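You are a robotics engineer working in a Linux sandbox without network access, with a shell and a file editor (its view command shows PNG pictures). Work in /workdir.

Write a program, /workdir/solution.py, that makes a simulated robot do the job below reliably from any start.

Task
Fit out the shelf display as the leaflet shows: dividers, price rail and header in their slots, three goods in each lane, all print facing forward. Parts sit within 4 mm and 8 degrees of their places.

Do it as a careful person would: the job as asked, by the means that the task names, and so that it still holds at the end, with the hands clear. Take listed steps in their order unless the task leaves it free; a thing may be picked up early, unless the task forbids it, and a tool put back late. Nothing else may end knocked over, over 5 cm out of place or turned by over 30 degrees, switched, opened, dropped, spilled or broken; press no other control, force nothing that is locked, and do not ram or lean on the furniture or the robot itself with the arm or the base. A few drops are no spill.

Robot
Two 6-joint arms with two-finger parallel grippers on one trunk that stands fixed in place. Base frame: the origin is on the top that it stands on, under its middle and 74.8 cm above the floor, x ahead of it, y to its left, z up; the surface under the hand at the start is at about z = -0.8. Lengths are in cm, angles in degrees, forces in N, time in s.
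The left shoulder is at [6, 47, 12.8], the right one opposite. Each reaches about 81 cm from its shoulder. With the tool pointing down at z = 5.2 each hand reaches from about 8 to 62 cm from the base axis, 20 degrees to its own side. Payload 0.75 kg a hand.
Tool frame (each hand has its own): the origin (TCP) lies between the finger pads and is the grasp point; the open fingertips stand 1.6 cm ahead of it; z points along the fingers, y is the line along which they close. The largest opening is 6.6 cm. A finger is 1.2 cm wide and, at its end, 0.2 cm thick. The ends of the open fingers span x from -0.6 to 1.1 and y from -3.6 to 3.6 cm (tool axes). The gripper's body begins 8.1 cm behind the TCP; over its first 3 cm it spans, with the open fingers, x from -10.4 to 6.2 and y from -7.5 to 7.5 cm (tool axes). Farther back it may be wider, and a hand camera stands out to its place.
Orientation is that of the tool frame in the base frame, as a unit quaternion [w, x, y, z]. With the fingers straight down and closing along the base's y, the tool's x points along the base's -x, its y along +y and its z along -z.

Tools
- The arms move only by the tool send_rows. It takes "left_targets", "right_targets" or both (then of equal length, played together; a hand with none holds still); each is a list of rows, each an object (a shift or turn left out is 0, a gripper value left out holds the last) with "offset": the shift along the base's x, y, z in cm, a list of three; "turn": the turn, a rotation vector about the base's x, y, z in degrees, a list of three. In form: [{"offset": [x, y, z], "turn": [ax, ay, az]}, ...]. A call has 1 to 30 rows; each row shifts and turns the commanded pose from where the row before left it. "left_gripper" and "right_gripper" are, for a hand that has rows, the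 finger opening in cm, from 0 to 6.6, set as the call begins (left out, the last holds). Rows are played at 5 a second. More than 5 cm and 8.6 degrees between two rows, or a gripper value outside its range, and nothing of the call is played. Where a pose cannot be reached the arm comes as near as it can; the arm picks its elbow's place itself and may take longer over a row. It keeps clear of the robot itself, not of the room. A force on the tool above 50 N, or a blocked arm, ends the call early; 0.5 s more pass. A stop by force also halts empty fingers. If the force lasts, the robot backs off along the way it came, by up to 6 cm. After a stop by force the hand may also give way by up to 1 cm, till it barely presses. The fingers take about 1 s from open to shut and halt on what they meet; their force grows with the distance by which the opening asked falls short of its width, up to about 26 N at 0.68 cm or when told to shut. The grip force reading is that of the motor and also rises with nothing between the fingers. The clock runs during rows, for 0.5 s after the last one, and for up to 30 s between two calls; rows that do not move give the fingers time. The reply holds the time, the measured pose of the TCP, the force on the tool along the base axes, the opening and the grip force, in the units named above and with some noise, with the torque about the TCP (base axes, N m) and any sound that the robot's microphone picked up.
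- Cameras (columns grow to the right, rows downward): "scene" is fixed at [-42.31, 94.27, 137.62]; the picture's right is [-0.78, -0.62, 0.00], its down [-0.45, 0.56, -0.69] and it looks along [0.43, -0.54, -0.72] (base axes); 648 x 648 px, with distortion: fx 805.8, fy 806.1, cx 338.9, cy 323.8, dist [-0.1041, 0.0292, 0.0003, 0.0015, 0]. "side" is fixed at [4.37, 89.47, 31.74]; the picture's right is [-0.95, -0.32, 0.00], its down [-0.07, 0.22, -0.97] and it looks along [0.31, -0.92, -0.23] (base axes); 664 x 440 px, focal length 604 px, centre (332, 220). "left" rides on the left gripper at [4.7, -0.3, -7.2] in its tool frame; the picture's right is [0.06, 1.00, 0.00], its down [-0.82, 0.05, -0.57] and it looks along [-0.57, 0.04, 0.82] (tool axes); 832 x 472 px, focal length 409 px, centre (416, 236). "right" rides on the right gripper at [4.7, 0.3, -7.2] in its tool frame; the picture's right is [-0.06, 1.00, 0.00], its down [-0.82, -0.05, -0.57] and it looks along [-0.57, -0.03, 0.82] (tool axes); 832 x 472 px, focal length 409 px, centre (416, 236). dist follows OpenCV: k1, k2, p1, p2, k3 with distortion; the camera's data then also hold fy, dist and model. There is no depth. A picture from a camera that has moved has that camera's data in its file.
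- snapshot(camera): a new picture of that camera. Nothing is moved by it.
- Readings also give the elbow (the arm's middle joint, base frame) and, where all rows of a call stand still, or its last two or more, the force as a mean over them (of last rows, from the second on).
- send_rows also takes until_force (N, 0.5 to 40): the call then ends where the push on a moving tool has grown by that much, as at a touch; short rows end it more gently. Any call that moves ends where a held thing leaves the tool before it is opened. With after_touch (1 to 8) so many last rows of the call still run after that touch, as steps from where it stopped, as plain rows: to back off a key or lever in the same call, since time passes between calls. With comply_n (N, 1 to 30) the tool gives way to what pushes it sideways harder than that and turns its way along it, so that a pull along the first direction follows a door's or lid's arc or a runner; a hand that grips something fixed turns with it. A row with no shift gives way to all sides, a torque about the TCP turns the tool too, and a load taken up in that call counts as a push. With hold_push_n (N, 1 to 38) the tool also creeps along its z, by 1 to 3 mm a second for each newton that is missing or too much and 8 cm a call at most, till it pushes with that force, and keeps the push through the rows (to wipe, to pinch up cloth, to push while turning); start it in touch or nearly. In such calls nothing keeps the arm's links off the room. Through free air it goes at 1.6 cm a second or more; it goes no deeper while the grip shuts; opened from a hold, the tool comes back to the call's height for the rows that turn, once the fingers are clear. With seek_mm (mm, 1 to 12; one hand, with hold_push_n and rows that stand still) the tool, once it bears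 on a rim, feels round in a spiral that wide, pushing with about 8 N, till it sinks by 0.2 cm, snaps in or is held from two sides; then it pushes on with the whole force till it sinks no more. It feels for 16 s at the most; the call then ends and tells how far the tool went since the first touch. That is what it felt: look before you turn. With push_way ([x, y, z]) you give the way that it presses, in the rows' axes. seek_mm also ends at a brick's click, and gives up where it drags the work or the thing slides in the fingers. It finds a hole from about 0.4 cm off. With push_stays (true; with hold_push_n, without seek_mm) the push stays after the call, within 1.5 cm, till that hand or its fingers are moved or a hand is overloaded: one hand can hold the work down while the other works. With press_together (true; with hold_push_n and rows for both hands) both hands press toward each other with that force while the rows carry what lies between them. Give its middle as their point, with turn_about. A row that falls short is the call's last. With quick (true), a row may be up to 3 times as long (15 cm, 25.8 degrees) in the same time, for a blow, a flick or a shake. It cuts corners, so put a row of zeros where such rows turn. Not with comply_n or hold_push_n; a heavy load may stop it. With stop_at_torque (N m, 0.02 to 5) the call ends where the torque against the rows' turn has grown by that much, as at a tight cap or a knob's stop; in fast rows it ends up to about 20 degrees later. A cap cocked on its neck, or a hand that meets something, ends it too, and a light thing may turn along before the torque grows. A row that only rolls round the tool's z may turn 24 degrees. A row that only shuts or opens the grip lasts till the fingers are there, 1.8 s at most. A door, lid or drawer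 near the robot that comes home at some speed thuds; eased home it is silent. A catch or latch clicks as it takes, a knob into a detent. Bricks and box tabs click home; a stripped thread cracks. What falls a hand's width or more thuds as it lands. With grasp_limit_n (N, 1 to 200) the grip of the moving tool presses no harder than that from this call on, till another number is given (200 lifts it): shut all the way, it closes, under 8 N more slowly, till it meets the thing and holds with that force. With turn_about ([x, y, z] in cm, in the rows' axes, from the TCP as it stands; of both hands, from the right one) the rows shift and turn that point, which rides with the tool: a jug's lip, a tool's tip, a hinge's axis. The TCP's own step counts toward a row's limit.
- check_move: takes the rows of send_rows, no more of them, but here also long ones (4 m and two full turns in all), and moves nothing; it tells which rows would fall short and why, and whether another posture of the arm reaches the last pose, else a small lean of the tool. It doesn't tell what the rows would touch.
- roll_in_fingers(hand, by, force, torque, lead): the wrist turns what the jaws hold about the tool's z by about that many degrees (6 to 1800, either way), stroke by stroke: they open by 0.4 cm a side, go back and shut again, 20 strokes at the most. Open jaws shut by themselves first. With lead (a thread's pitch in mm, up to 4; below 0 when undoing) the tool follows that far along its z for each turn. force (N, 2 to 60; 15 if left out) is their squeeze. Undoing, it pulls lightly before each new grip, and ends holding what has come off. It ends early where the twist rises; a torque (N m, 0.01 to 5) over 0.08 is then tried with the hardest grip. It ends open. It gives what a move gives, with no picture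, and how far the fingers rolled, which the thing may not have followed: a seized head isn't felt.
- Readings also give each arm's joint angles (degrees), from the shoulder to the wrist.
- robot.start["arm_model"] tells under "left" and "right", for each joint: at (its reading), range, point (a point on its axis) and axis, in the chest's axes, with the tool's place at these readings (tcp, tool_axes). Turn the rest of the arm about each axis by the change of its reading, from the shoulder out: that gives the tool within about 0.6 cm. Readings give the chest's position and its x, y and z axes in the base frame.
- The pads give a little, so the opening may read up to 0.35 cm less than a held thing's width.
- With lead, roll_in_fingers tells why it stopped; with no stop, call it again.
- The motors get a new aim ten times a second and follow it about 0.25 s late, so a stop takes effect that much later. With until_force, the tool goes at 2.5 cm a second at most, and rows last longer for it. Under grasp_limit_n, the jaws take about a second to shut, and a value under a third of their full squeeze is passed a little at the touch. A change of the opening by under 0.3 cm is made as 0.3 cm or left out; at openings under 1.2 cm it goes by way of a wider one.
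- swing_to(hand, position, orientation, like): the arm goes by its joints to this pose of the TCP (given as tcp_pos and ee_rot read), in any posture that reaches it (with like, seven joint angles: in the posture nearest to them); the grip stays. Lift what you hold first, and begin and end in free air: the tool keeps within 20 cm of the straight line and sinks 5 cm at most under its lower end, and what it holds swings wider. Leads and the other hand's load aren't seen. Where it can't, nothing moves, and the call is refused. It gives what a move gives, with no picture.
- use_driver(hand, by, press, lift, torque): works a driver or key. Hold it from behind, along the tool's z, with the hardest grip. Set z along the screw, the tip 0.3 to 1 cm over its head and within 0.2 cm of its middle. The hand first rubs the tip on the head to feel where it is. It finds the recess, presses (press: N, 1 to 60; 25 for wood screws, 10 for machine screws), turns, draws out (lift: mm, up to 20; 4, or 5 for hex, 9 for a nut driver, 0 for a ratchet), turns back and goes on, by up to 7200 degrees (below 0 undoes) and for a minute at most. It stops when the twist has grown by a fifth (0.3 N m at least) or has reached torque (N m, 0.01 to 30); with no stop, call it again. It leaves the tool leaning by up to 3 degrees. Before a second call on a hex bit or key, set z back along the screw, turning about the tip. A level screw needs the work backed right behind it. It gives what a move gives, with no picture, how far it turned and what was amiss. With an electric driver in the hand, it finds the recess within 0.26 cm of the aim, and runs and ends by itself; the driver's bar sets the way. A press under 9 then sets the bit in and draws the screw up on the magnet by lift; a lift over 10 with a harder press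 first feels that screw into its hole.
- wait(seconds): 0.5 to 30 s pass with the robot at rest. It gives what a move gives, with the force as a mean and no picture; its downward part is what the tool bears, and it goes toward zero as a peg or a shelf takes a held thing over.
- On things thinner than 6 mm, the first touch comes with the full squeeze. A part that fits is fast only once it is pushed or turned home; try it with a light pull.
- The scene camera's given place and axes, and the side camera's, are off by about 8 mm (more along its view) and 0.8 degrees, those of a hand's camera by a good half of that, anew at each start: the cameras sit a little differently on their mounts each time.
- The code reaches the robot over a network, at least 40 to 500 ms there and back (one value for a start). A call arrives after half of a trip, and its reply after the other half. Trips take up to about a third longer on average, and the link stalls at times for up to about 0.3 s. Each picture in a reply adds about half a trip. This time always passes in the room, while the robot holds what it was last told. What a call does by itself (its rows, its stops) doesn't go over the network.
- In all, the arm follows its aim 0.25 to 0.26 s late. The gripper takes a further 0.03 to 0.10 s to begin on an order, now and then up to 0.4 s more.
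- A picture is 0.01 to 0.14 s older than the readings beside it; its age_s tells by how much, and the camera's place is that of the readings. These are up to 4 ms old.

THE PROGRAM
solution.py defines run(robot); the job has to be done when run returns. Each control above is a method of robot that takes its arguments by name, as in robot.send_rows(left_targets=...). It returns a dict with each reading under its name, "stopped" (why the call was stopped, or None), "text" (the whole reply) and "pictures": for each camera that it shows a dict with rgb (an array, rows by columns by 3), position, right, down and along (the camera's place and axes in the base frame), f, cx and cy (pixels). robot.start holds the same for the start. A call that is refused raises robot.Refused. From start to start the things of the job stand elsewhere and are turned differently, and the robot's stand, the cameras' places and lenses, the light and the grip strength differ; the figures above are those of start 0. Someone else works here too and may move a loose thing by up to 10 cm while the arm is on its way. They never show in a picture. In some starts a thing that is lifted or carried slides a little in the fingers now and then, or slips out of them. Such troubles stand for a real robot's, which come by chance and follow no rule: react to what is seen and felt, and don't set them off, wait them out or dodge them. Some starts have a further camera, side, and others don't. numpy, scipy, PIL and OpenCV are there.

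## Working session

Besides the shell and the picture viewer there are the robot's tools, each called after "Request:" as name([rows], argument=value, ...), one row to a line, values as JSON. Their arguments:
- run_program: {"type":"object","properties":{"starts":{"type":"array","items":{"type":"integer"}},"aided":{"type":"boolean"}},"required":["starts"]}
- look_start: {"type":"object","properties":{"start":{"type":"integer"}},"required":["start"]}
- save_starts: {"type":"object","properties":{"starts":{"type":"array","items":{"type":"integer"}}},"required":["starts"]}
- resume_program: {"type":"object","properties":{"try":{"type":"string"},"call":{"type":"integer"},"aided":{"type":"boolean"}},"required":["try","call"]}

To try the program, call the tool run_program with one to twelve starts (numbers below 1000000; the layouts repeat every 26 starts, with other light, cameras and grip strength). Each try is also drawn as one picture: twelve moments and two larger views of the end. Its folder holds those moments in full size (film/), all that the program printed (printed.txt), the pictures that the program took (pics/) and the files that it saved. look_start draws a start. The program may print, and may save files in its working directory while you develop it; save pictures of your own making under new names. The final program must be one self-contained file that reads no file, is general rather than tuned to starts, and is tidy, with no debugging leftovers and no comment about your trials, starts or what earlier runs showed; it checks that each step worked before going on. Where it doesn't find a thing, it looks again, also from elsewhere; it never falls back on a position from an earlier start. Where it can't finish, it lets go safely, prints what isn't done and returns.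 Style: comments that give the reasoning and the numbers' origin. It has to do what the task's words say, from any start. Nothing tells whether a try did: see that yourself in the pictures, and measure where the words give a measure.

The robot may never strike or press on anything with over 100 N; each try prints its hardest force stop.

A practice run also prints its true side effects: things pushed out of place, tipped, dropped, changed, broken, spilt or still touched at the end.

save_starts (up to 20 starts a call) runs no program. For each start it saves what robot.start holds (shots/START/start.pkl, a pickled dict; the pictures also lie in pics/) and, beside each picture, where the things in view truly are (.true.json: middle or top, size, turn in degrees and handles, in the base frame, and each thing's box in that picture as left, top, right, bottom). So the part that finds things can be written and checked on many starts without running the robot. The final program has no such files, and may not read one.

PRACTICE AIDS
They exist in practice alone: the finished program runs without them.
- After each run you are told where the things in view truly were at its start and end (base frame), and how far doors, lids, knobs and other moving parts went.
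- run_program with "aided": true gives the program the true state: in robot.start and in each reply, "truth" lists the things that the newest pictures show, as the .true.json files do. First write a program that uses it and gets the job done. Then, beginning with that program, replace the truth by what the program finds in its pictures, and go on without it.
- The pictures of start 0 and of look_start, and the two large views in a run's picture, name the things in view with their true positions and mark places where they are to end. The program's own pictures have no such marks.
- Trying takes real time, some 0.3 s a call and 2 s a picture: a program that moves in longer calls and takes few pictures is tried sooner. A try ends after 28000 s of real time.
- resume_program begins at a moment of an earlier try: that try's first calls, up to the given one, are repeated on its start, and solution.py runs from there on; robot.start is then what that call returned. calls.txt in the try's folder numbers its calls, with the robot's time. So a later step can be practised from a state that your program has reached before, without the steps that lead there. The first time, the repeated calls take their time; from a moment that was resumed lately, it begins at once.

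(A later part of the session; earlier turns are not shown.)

```bash
cd /workdir/dev; wc -l src/*.py; cat src/c_arm.py
```

```text
  136 src/a_geom.py
   80 src/b_solid.py
  258 src/c_arm.py
  138 src/d_view.py
  201 src/e_calib.py
  287 src/f_things.py
   70 src/g_scene.py
  142 src/h_move.py
  167 src/i_find.py
  125 src/j_plan.py
  181 src/k_work.py
   65 src/l_job.py
 1850 total


# ---------------------------------------------------------------------------
# The arms: their shape, their limits, and how to get soft joints with friction
# to where they are wanted.
# ---------------------------------------------------------------------------

WIDEST = 6.6
PAD = np.array([0.35, 0, 0.7])  # the middle of the pads in tool axes, between the TCP and the fingertips
# Inside the joints' ranges, and away from the stretched elbow and the straight wrist.
JOINT_LOW = np.array([-172, -100, 26, -172, 12, -172])
JOINT_HIGH = np.array([172, 66, 172, 172, 123, 172])

# Blocks around the arm, measured in pictures from the other hand: link, x, y and z range.
ARM_BLOCKS = [(0, (-3, 3), (-4.5, 4.5), (8, 30)),              # upper arm
              (0, (-3, 9), (-5, 5), (27, 33)),                 # elbow
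              (1, (-3, 3), (-3, 3), (2, 32)),                  # forearm
              (2, (-3.2, 3.2), (-3.2, 3.2), (-22, -13)),       # wrist
              (2, (-11.7, 1.7), (-2.4, 2.4), (-13.7, -9.3)),   # motor and bracket
              (2, (-2.8, 2.6), (-7.5, 7.5), (-10, -7.5)),      # the fingers' runner
              (2, (2.5, 7), (-1.5, 1.5), (-9.8, -6.8))]        # camera
# Cross sections of a finger: z, its x range, and its y range counted from the pad.
FINGER_SECTIONS = np.array([(1.58, -0.15, 1.1, 0.0, 0.2), (-3.7, -2.2, 2.6, 0.3, 2.6), (-7.0, -2.3, 2.7, 0.3, 2.7)])


def finger_points():
    """Points along the long edges of the finger on the +y side."""
    sections = np.vstack([np.linspace(*FINGER_SECTIONS[:2], 8), np.linspace(*FINGER_SECTIONS[1:], 3)[1:]])
    return np.array([(x, y, z) for z, back, front, inner, outer in sections
                     for x, y in ((back, inner), (back, outer), ((back + front) / 2, outer), (front, outer), (front, inner))])


LINK_SOLIDS = [[Solid.spanning(np.eye(4), *ranges) for on, *ranges in ARM_BLOCKS if on == link] for link in range(3)]
LINK_BALLS = [np.vstack([solid.balls() for solid in solids]) for solids in LINK_SOLIDS]
SHOULDER = Solid.spanning(np.eye(4), (-3.5, 3.5), (-5.5, 5.5), (-4, 30), 2.0)
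FINGER_POINTS = finger_points()


def hand_balls(tool, gap, load=None):
    """Centres and radii of the balls around the hand, and around a load whose balls are given in tool axes."""
    body = LINK_BALLS[2] if load is None else np.vstack([LINK_BALLS[2], load])
    finger = FINGER_POINTS + np.multiply.outer(gap, [[0, 0.5, 0]])
    centres = np.concatenate([place(tool, part) for part in (body[:, :3], finger, finger * [1, -1, 1])], -2)
    return centres, np.pad(body[:, 3], (0, 2 * len(FINGER_POINTS)))


def hand_solids(tool, gap):
    solids = [solid.moved(tool) for solid in LINK_SOLIDS[2]]
    sections = np.vstack([np.linspace(*FINGER_SECTIONS[:2], 4), FINGER_SECTIONS[2]])
    for side, (thin, (z, back, front, _, outer)) in itertools.product((1, -1), zip(sections, sections[1:])):
        solids.append(Solid.spanning(tool, (back, front), sorted((side * gap / 2, side * (gap / 2 + outer))), (z, thin[0])))
    return solids


def joint_room(joints):
    """How many degrees the joints keep from their limits; below zero where they can't be had."""
    # With the hand rolled far round, its bracket meets the forearm before the wrist's own limit.
    bracket = JOINT_HIGH[4] - 0.6 * (np.abs(joints[..., 5]) - 125) - joints[..., 4]
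    room = np.minimum(np.minimum(joints - JOINT_LOW, JOINT_HIGH - joints).min(-1), bracket)
    return np.nan_to_num(room, nan=-90.0)


def eased(length, top_speed):
    """Shares of the way at which the rows end, with a gentle start and stop."""
    steps = np.arange(int(length / top_speed) + 3) + 1.0
    steps = np.minimum(np.minimum(steps, steps[::-1]), 3)
    return np.cumsum(steps) / steps.sum()


class Setback(Exception):
    """A step did not go as meant; the job looks again and goes on from what it finds."""


class Lag:
    """How far each joint's aim has to lead it: by its friction, plus a part that weight takes up.

    Both are tracked by a Kalman filter, from where the joints come to rest after each move.
    """

    def __init__(self):
        # Friction as it shows in the joints' readings when a move is reversed.
        self.usual = np.array([0.3, 0.62, 0.4, 0.2, 0.12, 0.3])
        self.values = np.array([self.usual, [0, -0.9, -0.5, 0, 0, 0]]).T
        self.jitter = np.array([0.06, 0.08, 0.13, 0.2, 0.25, 0.25])
        self.doubt = np.array([np.diag([0.3 * friction, 0.5]) ** 2 for friction in self.values[:, 0]])

    def lead(self, push):
        return self.values[:, 0] * push + self.values[:, 1]

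    def unsettle(self, degrees):
        self.doubt += np.diag([0.3 * degrees, degrees]) ** 2 * np.array([0.1, 1, 0.3, 0.1, 0.1, 0.1])[:, None, None]

    def learn(self, push, short_by, elbow):
        # The robot meets its aim to a millimetre, which takes more degrees the straighter the elbow is.
        jitter = self.jitter / np.sin(np.radians(elbow - 11) / 2) ** np.array([0, 1, 1, 0, 0.5, 0])
        terms = np.c_[push, np.ones(6)] * (np.abs(push[:, None]) > 0.9)
        spread = np.einsum("jab,jb->ja", self.doubt, terms)
        gain = spread / ((terms * spread).sum(1) + jitter**2)[:, None]
        self.values += gain * np.clip(short_by, -1, 1)[:, None]
        self.values[:, 0] = np.clip(self.values[:, 0], 0.4 * self.usual, 1.7 * self.usual)
        self.doubt -= gain[:, :, None] * spread[:, None]


class Link:
    """The robot together with its newest readings, which hold for both arms."""

    def __init__(self, robot):
        self.robot, self.reading = robot, robot.start

    def call(self, name, **arguments):
        try:
            self.reading = getattr(self.robot, name)(**arguments)
        except self.robot.Refused as refusal:
            raise Setback(f"the robot refused {name}: {refusal}") from refusal


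class Arm:
    def __init__(self, link, side):
        self.link, self.side = link, side
        self.shoulder = np.array([6, 47 if side == "left" else -47, 12.8])
        start = link.robot.start
        self.lens = Lens(start["pictures"][side])
        self.aim = shift(*self.read("tcp_pos"))  # the robot's commanded pose, in its own terms
        self.aim[:3, :3] = Rotation.from_matrix(np.transpose(start["arm_model"][side]["tool_axes"])).as_matrix()
        self.given_mount = inverse(self.aim) @ picture_pose(start["pictures"][side])
        self.drawn = np.array([shift(*self.shoulder), shift(), shift(ELBOW_STEP, 0, UPPER_ARM), shift(z=FOREARM),
                               shift(), shift(), self.given_mount])
        self.assume(np.zeros((7, 6)))
        self.lag = Lag()
        self.load = self.hold = self.grip_used = None  # what it holds, that thing's pose in the tool's frame, and how

    def read(self, name):
        return self.link.reading[f"{self.side}_{name}"]

    @property
    def read_tool(self):
        pose = shift(*self.read("tcp_pos"))
        pose[:3, :3] = Rotation.from_quat(np.roll(self.read("ee_rot"), -1)).as_matrix()
        return pose

    @property
    def joints(self):
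        # The tool's pose is given to more digits than the joint angles are.
        return drawn_joints(self.shoulder, self.read_tool)

    @property
    def tool(self):
        return self.tool_at(self.joints)

    @property
    def gap(self):
        return self.read("finger_gap")

    @property
    def load_balls(self):
        return None if self.load is None else self.load.balls(self.hold)

    def grips(self, width):
        """Whether the shut fingers have something this wide between them; the pads give by 1 to 3 mm."""
        return self.gap > 0.1 and abs(self.gap + 0.15 - width) < 0.55

    def assume(self, flaws):
        """Take the seats of the six joints and the camera to be off by these shifts and turns."""
        self.flaws = flaws
        *self.seats, self.mount = self.drawn @ [motion(flaw) for flaw in flaws]

    def tool_at(self, joints):
        return link_poses(self.seats, joints)[2]

    def joints_for(self, tool, passes=2):
        """The joint readings at which the tool truly has this pose."""
        drawn = drawn_joints(self.shoulder, tool)
        joints = drawn - self.flaws[range(6), JOINT_AXES]
        for _ in range(passes):
            joints += wrap(drawn - drawn_joints(self.shoulder, self.tool_at(joints)))
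        return joints

    def rooms(self, joints, solids, gap, load=None):
        """The least gaps that upper arm, forearm and hand keep from the solids, the hand also from its shoulder."""
        *links, tool = link_poses(self.seats, joints)
        upper, fore = (room_among(solids, place(link, balls[:, :3]), balls[:, 3]) for link, balls in zip(links, LINK_BALLS))
        centres, radii = hand_balls(tool, gap, load)
        hand = np.minimum(room_among(solids, centres, radii), room_among([SHOULDER], place(inverse(links[0]), centres), radii))
        # The upper arm strays far less from its path than the hand does, so it is let off a centimetre.
        return np.stack([upper + 1, fore, hand], -1)

    def room(self, joints, solids, gap, load=None):
        return self.rooms(joints, solids, gap, load).min(-1)

    def solids(self, joints=None, gap=None):
        *links, tool = link_poses(self.seats, self.joints if joints is None else joints)
        return ([solid.moved(link) for link, solids in zip(links, LINK_SOLIDS) for solid in solids]
                + hand_solids(tool, self.gap if gap is None else gap))

    def reset_aim(self):
        """Rows count from the commanded pose, which no reading gives; an absolute move makes it known."""
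        self.aim = shift(z=0.5) @ self.read_tool
        orientation = np.roll(Rotation.from_matrix(self.aim[:3, :3]).as_quat(), 1)
        self.link.call("swing_to", hand=self.side, position=origin(self.aim).tolist(),
                       orientation=orientation.tolist(), like=self.read("joint angles"))

    def send(self, aims, gap=None, **options):
        """Play rows that take the robot's commanded pose through `aims`."""
        rows = [{"offset": (origin(after) - origin(before)).tolist(), "turn": rotation_between(before, after).tolist()}
                for before, after in zip([self.aim, *aims], aims)]
        if gap is not None:
            options[f"{self.side}_gripper"] = float(np.clip(gap, 0, WIDEST))
        for first in range(0, len(rows), 30):
            self.link.call("send_rows", **{f"{self.side}_targets": rows[first:first + 30]}, **options)
            self.aim = aims[:first + 30][-1]
            if self.load is not None:
                self.load.pose = self.tool @ self.hold
            # After a stop, or rows that fell short, the robot counts on from where the tool is.
            if self.link.reading["stopped"] or "as far as the arm can" in self.link.reading["text"]:
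                self.aim = self.read_tool
                raise Setback(f"the {self.side} arm stopped: {self.link.reading['stopped'] or 'out of reach'}")

    def play(self, path, free=True):
        """Take the joints through `path`, a row each; `free` says that nothing will be touched."""
        if joint_room(path).min() < min(joint_room(self.joints), 0) - 2:
            raise Setback(f"the {self.side} arm cannot reach that far")
        steps = np.diff(np.vstack([self.joints, path]), axis=0)
        # A joint with next to nothing to do is left in the middle of its friction band.
        push = np.clip(steps * len(path) / self.lag.jitter, -1, 1)
        aims = link_poses(self.drawn, path + self.lag.lead(push))[2]
        self.send([*aims, aims[-1], aims[-1]])  # two still rows let it come to rest before it is read
        self.lag.unsettle(0.02 + 0.01 * norm(steps.sum(0)[1:5]))
        if free:
            self.lag.learn(push[-1], path[-1] - self.joints, path[-1, 2])

    def sweep(self, joints, speed):
        """Go straight in joint space, `speed` cm a row at most."""
        start = self.joints
        tools = self.tool_at(np.linspace(start, joints, 9))
        length = 8 * stride(tools[:-1], tools[1:]).max()
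        self.play(start + eased(length, speed)[:, None] * (joints - start))

    def glide(self, tool, speed=1.0, free=True):
        """Take the tool along a straight line."""
        self.play(self.joints_for(blend(self.tool, tool, eased(stride(self.tool, tool), speed))), free)

    def settle(self, tool, point=(0, 0, 0), within=0.1):
        """Glide to `tool`, and mend what is left until `point`, which rides with it, is in place."""
        lag, misses = copy.deepcopy(self.lag), []
        while len(misses) < 6:
            misses.append((place(self.tool, [point]) - place(tool, [point])) * [1, 1, 0.6])
            if (norm(misses[-1]) < within * (0.9 + 0.1 * len(misses))
                    and norm(rotation_between(self.tool, tool)) < 0.7 + 3 * within):
                return
            # In free air mending moves end within 2 mm or so, now on this side and now on that.
            if len(misses) > 3 and norm(np.mean(misses[-3:], 0)) > 0.3 < norm(misses[-1]):
                self.lag = lag
                raise Setback(f"something holds the {self.side} hand up")
            self.glide(tool)

    def grip(self, gap, **options):
        self.send([self.aim], gap, **options)
        self.lag.unsettle(0.2)  # a load may have come or gone
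```

```bash
cd /workdir/dev; cat src/f_things.py src/g_scene.py
```

```text
# ---------------------------------------------------------------------------
# The parts: their shapes, and how their poses are read from pictures. A part's
# frame lies in the middle of its foot, z up, the print facing -x. Sizes are for
# scale 1 and were measured in pictures unrolled onto the parts' faces.
# ---------------------------------------------------------------------------

SAMPLES = 1200
import os
P = dict(lw=41, out=0.8, sat=8, blur=6, ns=35, passes=((2.2, 1), (1.5, 0.7), (0.4, 0.1)), w=80, n0=40, gen=16, el=16, pop=120, dense=2)
P.update(eval("dict(%s)" % os.environ.get("P", "")))


def oval(half_x, half_y, z, label, power=2.0):
    """A level, rounded ring that has corners where a label ends, `label` degrees to either side of the front."""
    angles = np.radians(np.interp(np.arange(36), [0, 24, 36], [label - 180, 180 - label, 180 + label]))
    rays = np.c_[np.cos(angles), np.sin(angles)]
    return np.c_[rays / norm(rays / [half_x, half_y], power, axis=1, keepdims=True), np.full(36, z)]


class Shape:
    """A skin stretched over rings of corners, as samples of its faces and of its edges.

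    `cover` tells, for a point of the skin, what share of it around there has the tint.
    """

    def __init__(self, tint, rings, cover):
        self.tint = tint
        count, corners = len(rings[0]), np.vstack(rings)
        faces = [[k * count + n for k, n in ((low, a), (low, (a + 1) % count), (low + 1, (a + 1) % count), (low + 1, a))]
                 for low in range(len(rings) - 1) for a in range(count)]
        faces += [list(range(count))[::-1], list(range(len(corners) - count, len(corners)))]
        beside = {}
        for face in faces:
            middle = (corners[face].min(0) + corners[face].max(0)) / 2
            normal = unit(np.cross(corners[face], corners[np.roll(face, -1)]).sum(0))
            beside.update({side: (middle, normal) for side in zip(face, np.roll(face, -1))})
        # Each edge is listed once for either face: point, tangent, then normal and cover of its own and the other face.
        rows = []
        for a, b in beside:
            samples = int(norm((corners[b] - corners[a]) * [1, 1, P['dense']]) / 0.45) + 1
            for row in along_edge(corners[b], corners[a], samples, 0.5 / samples):
                rows.append(np.concatenate([row, *([*normal, cover(*(0.98 * row[:3] + 0.02 * middle))]
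                                                   for middle, normal in (beside[a, b], beside[b, a]))]))
        self.edges = np.array(rows)
        self.rim = self.edges[::len(rows) // 30, :3]
        # Of a white part only the lit top stands out.
        triangles = np.array([(middle, corners[a], corners[b]) for (a, b), (middle, normal) in beside.items()
                              if tint != WHITE or normal[Z] > 0.9])
        areas = np.cross(triangles[:, 1] - triangles[:, 0], triangles[:, 2] - triangles[:, 0])
        random, total = np.random.default_rng(0), np.cumsum(norm(areas, axis=1))
        picks = random.permutation(np.searchsorted(total, np.linspace(0, total[-1], SAMPLES // 2)))
        points = np.einsum("nk,nkd->nd", random.dirichlet([1, 1, 1], len(picks)), triangles[picks])
        # Each sample has a twin opposite, so that front and back are told apart by the very same spots.
        self.points, self.normals = (np.hstack([half, half * [-1, -1, 1]]).reshape(-1, 3)
                                     for half in (points, unit(areas[picks])))
        self.cover = np.array([cover(*point) for point in self.points])

    def pierce(self, middles, radius):
        """Add the rims of small dark holes in the top."""
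        rims = (shift(*middles.T)[:, None] @ turn(Z, np.arange(0, 360, 45)) @ shift(radius)).reshape(-1, 4, 4)
        self.edges = np.vstack([self.edges, *([*origin(rim), *rim[:3, Y], 0, 0, 1, 0, 0, 0, -1, 0] for rim in rims)])

    def outline(self, eye):
        """The edges that show from `eye`: points, tangents, and whether their inner side has the tint."""
        points, tangents, own, other = np.split(self.edges, [3, 6, 10], 1)
        sight = unit(eye - points)
        facing, beyond = (own[:, :3] * sight).sum(1), (other[:, :3] * sight).sum(1)
        shows = (facing > 0) & (beyond <= 0)
        # Besides the silhouette there are the rim of the top and the border of a label.
        shows |= (facing > 0.15) & (beyond > 0.15) & (own[:, Z] > 0.9) & (other[:, Z] < 0.1)
        shows |= (facing > 0.25) & (beyond > 0.25) & (own[:, 3] > 0.9) & (other[:, 3] < 0.3)
        return points[shows], tangents[shows], own[shows, 3] > 0.4


CAN_LABEL, BOTTLE_LABEL = 62.7, 55.4


def box_cover(x, y, z):
    if x < -2.299:  # the front: a white wave under large white letters
        return 0.0 if z < 2.75 else 0.15 if 3.9 < z < 7.4 and abs(y) < 1.8 else 0.85
    return 0.0 if x > 2.299 and 0.65 < z < 3.65 and abs(y) < 2.15 else 1.0  # the back has a bar code


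def can_cover(x, y, z):
    if 2.1 < z < 10.1 and np.degrees(np.arctan2(abs(y), -x)) < CAN_LABEL:
        return 0.5 if z < 4.3 else 0.15
    return float(z < 11.7)


def bottle_cover(x, y, z):
    return 0.1 if 3.2 < z < 7.65 and np.degrees(np.arctan2(abs(y), -x)) < BOTTLE_LABEL else float(z < 11.45)


def header_cover(x, y, z):
    return 0.35 if x < -0.149 and 13.7 < z < 16.3 and abs(y) < 8.8 else 1.0  # a line of white letters


def grasps(along, heights, spins, width, cost):
    """Grasps as rows of the pads' y and z, the hand's spin and tilt, the width between the pads and a cost.

    The hand tilts about the line along which the pads close, so they stay flat on the part.
    """
    y, z, spin, tilt = grid(along, heights, spins, np.arange(-90, 91, 10))
    return np.c_[y, z, spin, tilt, np.full(len(y), width), cost + (y / 6)**2]


class Kind:
    """What is the same for all parts of one sort."""

    def __init__(self, name, count, shape, blocks, grasp_rows):
        self.name, self.count, self.shape = name, count, shape
        self.blocks = np.array(blocks, float)  # each: z range, half sizes in x and y, rounding
        self.bottom, self.height = self.blocks[0, 0], self.blocks[-1, 1]
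        self.grasps = np.vstack(grasp_rows)


def panel(name, count, tint, length, height, tab_place, tab_length, grasp_rows, cover=lambda x, y, z: 1.0):
    """A sheet 3 mm thick with two tabs 2 cm wide, `tab_place` to either side of its middle."""
    half = [(tab_place - 1, 0), (tab_place - 1, 0.1 - tab_length), (tab_place + 1, 0.1 - tab_length), (tab_place + 1, 0),
            (length / 2, 0), (length / 2, height)]
    rim = half + [(-y, z) for y, z in half[::-1]]
    shape = Shape(tint, [[(x, y, z) for y, z in rim] for x in (-0.15, 0.15)], cover)
    return Kind(name, count, shape, [(-tab_length, height, 0.15, length / 2, 0)], grasp_rows)


FACES, SIDES, AROUND = (90, -90), (0, 180), np.arange(0, 360, 15)
DIVIDER = panel("divider", 4, WHITE, 15.4, 5.0, 5.0, 1.1, [grasps(np.linspace(-6, 6, 7), [3.4], FACES, 0.3, 0)])
RAIL = panel("price rail", 1, YELLOW, 20.4, 2.8, LANE, 1.1, [grasps(np.linspace(-8.8, 8.8, 9), [1.7], FACES, 0.3, 0)])
HEADER = panel("header", 1, RED, 20.4, 17.0, LANE, 3.0, [grasps(np.linspace(-8, 8, 9), [15.2], FACES, 0.3, 0)], header_cover)
BOX = Kind("box", 3, Shape(BLUE, [[(2.3, -2.6, z), (2.3, 2.6, z), (-2.3, 2.6, z), (-2.3, -2.6, z)] for z in (0, 10)], box_cover), [(0, 10, 2.3, 2.6, 0)],
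           [grasps([0], [7.3], SIDES, 5.2, 0), grasps([0], [7.3], FACES, 4.6, 0),
            grasps([0], [5, 8.5], SIDES, 5.2, 0.7), grasps([0], [5, 8.5], FACES, 4.6, 0.7)])
CAN = Kind("can", 3, Shape(ORANGE, [oval(2.34, 2.34, z, CAN_LABEL) for z in (0.25, 4.3, 10.1)]
                           + [oval(2.4, 2.4, z, CAN_LABEL) for z in (11.7, 11.97)], can_cover),
           [(0, 12, 2.4, 2.4, 2.4)], [grasps([0], [9.7], AROUND, 4.8, 0), grasps([0], [6, 10.6], AROUND, 4.8, 0.7)])
CAN.shape.pierce(origin(turn(Z, np.arange(30, 360, 60)) @ shift(0.9, 0, 11.97)), 0.15)  # they show how it is turned
BOTTLE = Kind("bottle", 3, Shape(GREEN, [oval(2.23, 2.43, z, BOTTLE_LABEL, 3) for z in (0.2, 3.2, 7.65, 8.7)]
                                 + [oval(1.33, 1.33, z, BOTTLE_LABEL) for z in (11.45, 13.35)], bottle_cover),
              [(0, 9.2, 2.25, 2.45, 1.5), (9.2, 10.8, 1.9, 2.0, 1.6), (10.8, 14.2, 1.33, 1.33, 1.33)],
              [grasps([0], [7.4], SIDES, 4.9, 0), grasps([0], [7.4], FACES, 4.5, 0), grasps([0], [12.5], AROUND, 2.65, 3)])
PANELS, GOODS = (DIVIDER, RAIL, HEADER), (BOX, CAN, BOTTLE)

# How far a pose may be from where it is thought to be. Each row is a likely step: a shift, then a turn.
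STANDING = np.diag([1.5, 1.5, 0.15, 0.05, 0.05, 15])
SLOTTED = np.diag([1, 1, 0.2, 0.2, 1, 5])
MEASURED = np.diag([0.3, 0.3, 0.05, 0.05, 0.1, 1])


def held(hold):
    """The same for a part in the fingers, which can slide and swivel between the pads but do little else."""
    pads = inverse(hold) @ shift(*PAD)
    axes = pads[:3, :3].T
    steps = np.block([[axes, 0 * axes], [np.radians(np.cross(origin(pads), axes)), axes]])
    return np.diag([0.6, 0.06, 0.6, 0.4, 6, 0.4]) @ steps


class Thing:
    def __init__(self, kind, pose, scale):
        self.kind, self.pose, self.scale = kind, pose, scale

    def solids(self, pose=None):
        pose = self.pose if pose is None else pose
        return [Solid.spanning(pose, (-a, a), (-b, b), (low, high), rounding)
                for low, high, a, b, rounding in self.kind.blocks * self.scale]

    def balls(self, pose):
        return np.vstack([solid.balls() for solid in self.solids(pose)])

    def grasps(self):
        """The tool's poses in the thing's frame, the widths between the pads and the costs."""
        y, z, spin, tilt, width, cost = self.kind.grasps.T
        poses = shift(0, y * self.scale, z * self.scale) @ turn(Z, spin) @ turn(Y, 180 - tilt) @ shift(*-PAD)
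        return poses, width * self.scale, cost

    def points(self, count=40, pose=None):
        return place(self.pose if pose is None else pose, self.kind.shape.points[:count] * self.scale)

    def outline(self, pose):
        """A few dozen points along the thing's edges."""
        return place(pose, self.kind.shape.rim * self.scale)

    def matcher(self, views, screens, slack=0.0):
        """A function that tells for poses, from -1 to 1, how well the colours in the views bear them out.

        Without `slack` the poses are to be near the present one. With it they may be anywhere,
        and count as right if they are within about that many cm.
        """
        shape = self.kind.shape
        cover = shape.cover.clip(0.1, 0.9)
        # Log odds against a background that has the tint in one pixel of ten.
        plain, tinted = np.log([(1 - cover) / 0.9, cover / 0.1]) / np.log(9)
        evidence = []
        for view in views:
            # What is hidden is judged once, on a coarse net of rays.
            rows, columns = np.mgrid[6:view.lens.size[1]:12, 6:view.lens.size[0]:12]
            rays = view.lens.rays(np.c_[columns.ravel(), rows.ravel()])
            ends = place(view.pose, rays * (100 if slack else norm(self.points().mean(0) - origin(view.pose))))
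            like = cv2.dilate(view.tinted(shape.tint), np.ones([2 * int(slack * view.lens.focal[0] / 70) + 1] * 2))
            clear = cv2.resize(np.float32(view.sees(ends, screens).reshape(rows.shape)), like.shape[::-1])
            evidence.append((view, like, clear * view.area[::2, ::2]))

        def match(poses, count):
            points, normals = self.points(count, poses), shape.normals[:count] @ np.swapaxes(poses[..., :3, :3], -1, -2)
            total, weight = 0, np.full(points.shape[:-1], 1e-6)
            for view, like, clear in evidence:
                column, row = np.moveaxis(np.clip(view.project(points) + 0.5, 0, view.lens.size - 1).astype(int) // 2, -1, 0)
                # Seen at a glancing angle, a face mirrors the room and loses its colour.
                shown = clear[row, column] * np.maximum((unit(origin(view.pose) - points) * normals).sum(-1) - 0.15, 0)**2
                total, weight = total + shown * like[row, column], weight + shown
            known = np.minimum(8 * weight, 1)
            return (known * (plain[:count] + (tinted - plain)[:count] * total / weight)).sum(-1) / (known.sum(-1) + 0.1 * count)

        return match

    def edge_merits(self, view, spread, screens, reach):
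        """How much the view looks like the thing's border at each half pixel across its edges, `reach` cm each way,
        and by how many half pixels each row of `spread` moves the edges."""
        camera, tint = inverse(self.pose) @ view.pose, self.kind.shape.tint
        points, tangents, tinted = self.kind.shape.outline(origin(camera) / self.scale)
        seen = view.sees(place(self.pose, points * self.scale), screens)
        points, tangents, tinted = points[seen] * self.scale, tangents[seen], tinted[seen, None]
        if len(points) < 8:
            return None
        reach *= view.lens.focal[0] / norm(points - origin(camera), axis=1).mean()
        pitch = max(0.5, reach / P['ns'])
        count = round(reach / pitch) + 6
        profiles, pixels, normals = view.cross_sections(camera, points, tangents, pitch * np.arange(-count, count + 1))
        light = profiles.min(-1) + 1
        like = np.where(tinted & (tint != WHITE), likeness(profiles, tint),
                        likeness(profiles, WHITE) * light / ndimage.maximum_filter1d(light, P['lw']))
        # A border is a change of colour, well above the grain, with the thing's colour on its inner side only.
        merit = norm(slope(profiles), axis=-1) * np.roll(like, 3, 1) * (1 - P['out'] * np.roll(like, -3, 1))
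        peaks = merit / (merit + P['sat']) * (merit == ndimage.maximum_filter1d(merit, 3))
        # Each is widened to what the camera's own pose may be off by.
        merit = np.max([np.roll(peaks, k, 1) * np.exp(-(k / P['blur'])**2) for k in range(-10, 11)], 0)
        merit[:, :6] = merit[:, -6:] = 0
        moved = view.lens.project(motion(-1e-3 * spread) @ camera, points)
        return merit, 1e3 / pitch * ((moved - pixels) * normals).sum(-1)

    def fit(self, views, spread, screens):
        """Move the thing's edges onto those in the views. Gives how well they agree, from 0 to 1."""
        prior, step, agreement = self.pose, np.zeros(6), 0.0
        for reach, width in P['passes']:
            found = [each for view in views if (each := self.edge_merits(view, spread, screens, reach))]

            def merits(steps):
                return [merit[np.arange(len(merit)), np.clip((steps - step) @ slopes + merit.shape[1] / 2, 0, merit.shape[1] - 1).astype(int)]
                        for merit, slopes in found]

            if found:
                # Neighbouring points err alike, so a view counts for little more with many of them than with few.
                best = climb(lambda steps: sum(P['w'] * each.sum(-1) / (each.shape[-1] + P['n0']) for each in merits(steps))
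                             - (steps**2).sum(-1) / 2, step, width)
                agreement, step = np.concatenate(merits(best)).mean(), best
                self.pose = prior @ motion(step @ spread)
        return agreement

    def locate(self, views, spread, screens, spins=(0,)):
        """Find the pose from a rough one, trying it spun by each of the angles.

        Gives how well edges and colours fit, from 0 to 1, and by how much that beats the best pose that faces another way.
        """
        views = sorted(views, key=lambda view: -view.sees(self.points(), screens).mean()
                       / norm(origin(view.pose) - origin(self.pose)))[:6]
        screens = [solid for solid in screens
                   if any(solid.grown(2).hides(origin(view.pose), self.points()).any() for view in views)]
        match = self.matcher(views, screens)
        trials = []
        for self.pose in self.pose @ turn(Z, np.array(spins)):
            agreement = self.fit(views, spread, screens)
            trials.append(((agreement + 2 * match(self.pose, SAMPLES)) / 3, self.pose))
        merit, self.pose = max(trials, key=lambda trial: trial[0])
        return merit, merit - max([0] + [other for other, pose in trials if norm(rotation_between(pose, self.pose)) > 20])


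def climb(score, start, width):
    """The six numbers near `start` that score highest, by differential evolution."""
    random = np.random.default_rng(0)
    trials = np.vstack([start, start + width * random.normal(size=(300, 6)) * random.uniform(0, 1.3, (300, 1))])
    for _ in range(P['gen']):
        best = trials[np.argsort(-score(trials))[:P['el']]]
        first, second, third = random.choice(best, (3, P['pop']))
        leaps = width * random.normal(size=first.shape) * (random.uniform(size=first.shape) < 0.1)
        trials = np.vstack([best, first + 0.5 * (second - third) + leaps])
    return best[0]


# ---------------------------------------------------------------------------
# What is known of the room. The bench's frame is the display's, let down onto the table.
# ---------------------------------------------------------------------------

# Where to search, as x and y ranges on the bench: goods stand to the right and in front, racks to the left.
GOODS_ZONE, RACK_ZONE = ((-37, 34), (-56, 17)), ((-14, 20), (17, 43))
LEAFLET_LEAN = 28.0


class Scene:
    def __init__(self, arms):
        self.arms, self.things = arms, []
        self.display, self.scale = shift(34, -3, 1.2), 1.0  # only where to look first: between the arms
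        base = np.eye(4)
        self.robot = [Solid.spanning(base, (-5.5, 5.5), (-5.5, 5.5), (0, 12), 5.0),
                      Solid.spanning(base, (-30, 3), (-6, 6), (12, 90), 2.0)]
        for arm in arms:
            foot = shift(*arm.shoulder[:2])
            self.robot += [Solid.spanning(foot, (-20, 7.5), (-7.5, 7.5), (0, 8.5), 7.0),
                           Solid.spanning(foot, (-21, 10.5), (-10.5, 10.5), (-1, 1.2))]
        # Until the display is found, the arms stay above and inside of anything the bench may hold.
        self.bounds = [Solid.spanning(base, (27, 70), (-40, 45), (-5, 21.5)),
                       Solid.spanning(base, (-10, 70), (-38, 38), (-5, 15.5)),
                       Solid.spanning(base, (51, 90), (-45, 30), (-5, 29)),
                       Solid.spanning(base, (62, 90), (-90, 90), (-5, 90)),
                       Solid.spanning(base, (-40, 20), (-70, -55), (31, 90))]
        self.unexplored, self.fittings, self.goods_layer = [], [], []

    @property
    def bench(self):
        return self.display @ shift(z=-BASE_THICKNESS * self.scale)

    def furnish(self):
        """Lay out the room around the display; the base is screwed to the middle of the table."""
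        display, bench, scale = self.display, self.bench, self.scale
        deep, wide = np.multiply(BASE_HALF, scale)
        self.bounds = [Solid.spanning(bench, (-40, 40), (-60, 60), (-5, 0)),       # table
                       Solid.spanning(bench, (36, 60), (-90, 90), (0, 90)),        # back wall
                       Solid.spanning(bench, (-60, 60), (-90, -59), (0, 90)),      # right wall
                       Solid.spanning(bench, (-90, -16), (-70, -56), (30, 90))]    # the sign on it
        self.goods_layer = [Solid.spanning(bench, *GOODS_ZONE, (0, BOTTLE.height * scale))]
        self.unexplored = [*self.goods_layer,
                           Solid.spanning(bench, (-16, 16), (15, 42), (0, 8)),
                           Solid.spanning(bench, (9, 15), (16, 42), (0, 21 * scale)),
                           Solid.spanning(bench @ shift(11.5) @ turn(Y, LEAFLET_LEAN), (0, 12), (-31, 28), (0, 33))]
        # A hair lower than they are, so that they don't hide the foot of what stands on them.
        self.fittings = [Solid.spanning(display, (-deep, deep), (-wide, wide), (-2, -0.1)),
                         Solid.spanning(display, *np.multiply([(7.8, 9.4), (-9, 9), (0, BACK_BAR_HEIGHT - 0.1)], scale))]

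    def other(self, arm):
        return self.arms[1 - self.arms.index(arm)]

    def holder(self, thing):
        return next((arm for arm in self.arms if arm.load is thing), None)

    def parts(self, *left_out):
        return [solid for thing in self.things if thing not in left_out for solid in thing.solids()]

    def screens(self, *left_out):
        """What can be in the way of a look, the arms apart."""
        return self.robot + self.fittings + self.parts(*left_out)

    def obstacles(self, *left_out):
        return self.bounds + self.unexplored + self.screens(*left_out)

    def around(self, arm):
        """All that the arm has to keep clear of."""
        return self.obstacles(arm.load) + self.other(arm).solids()
```

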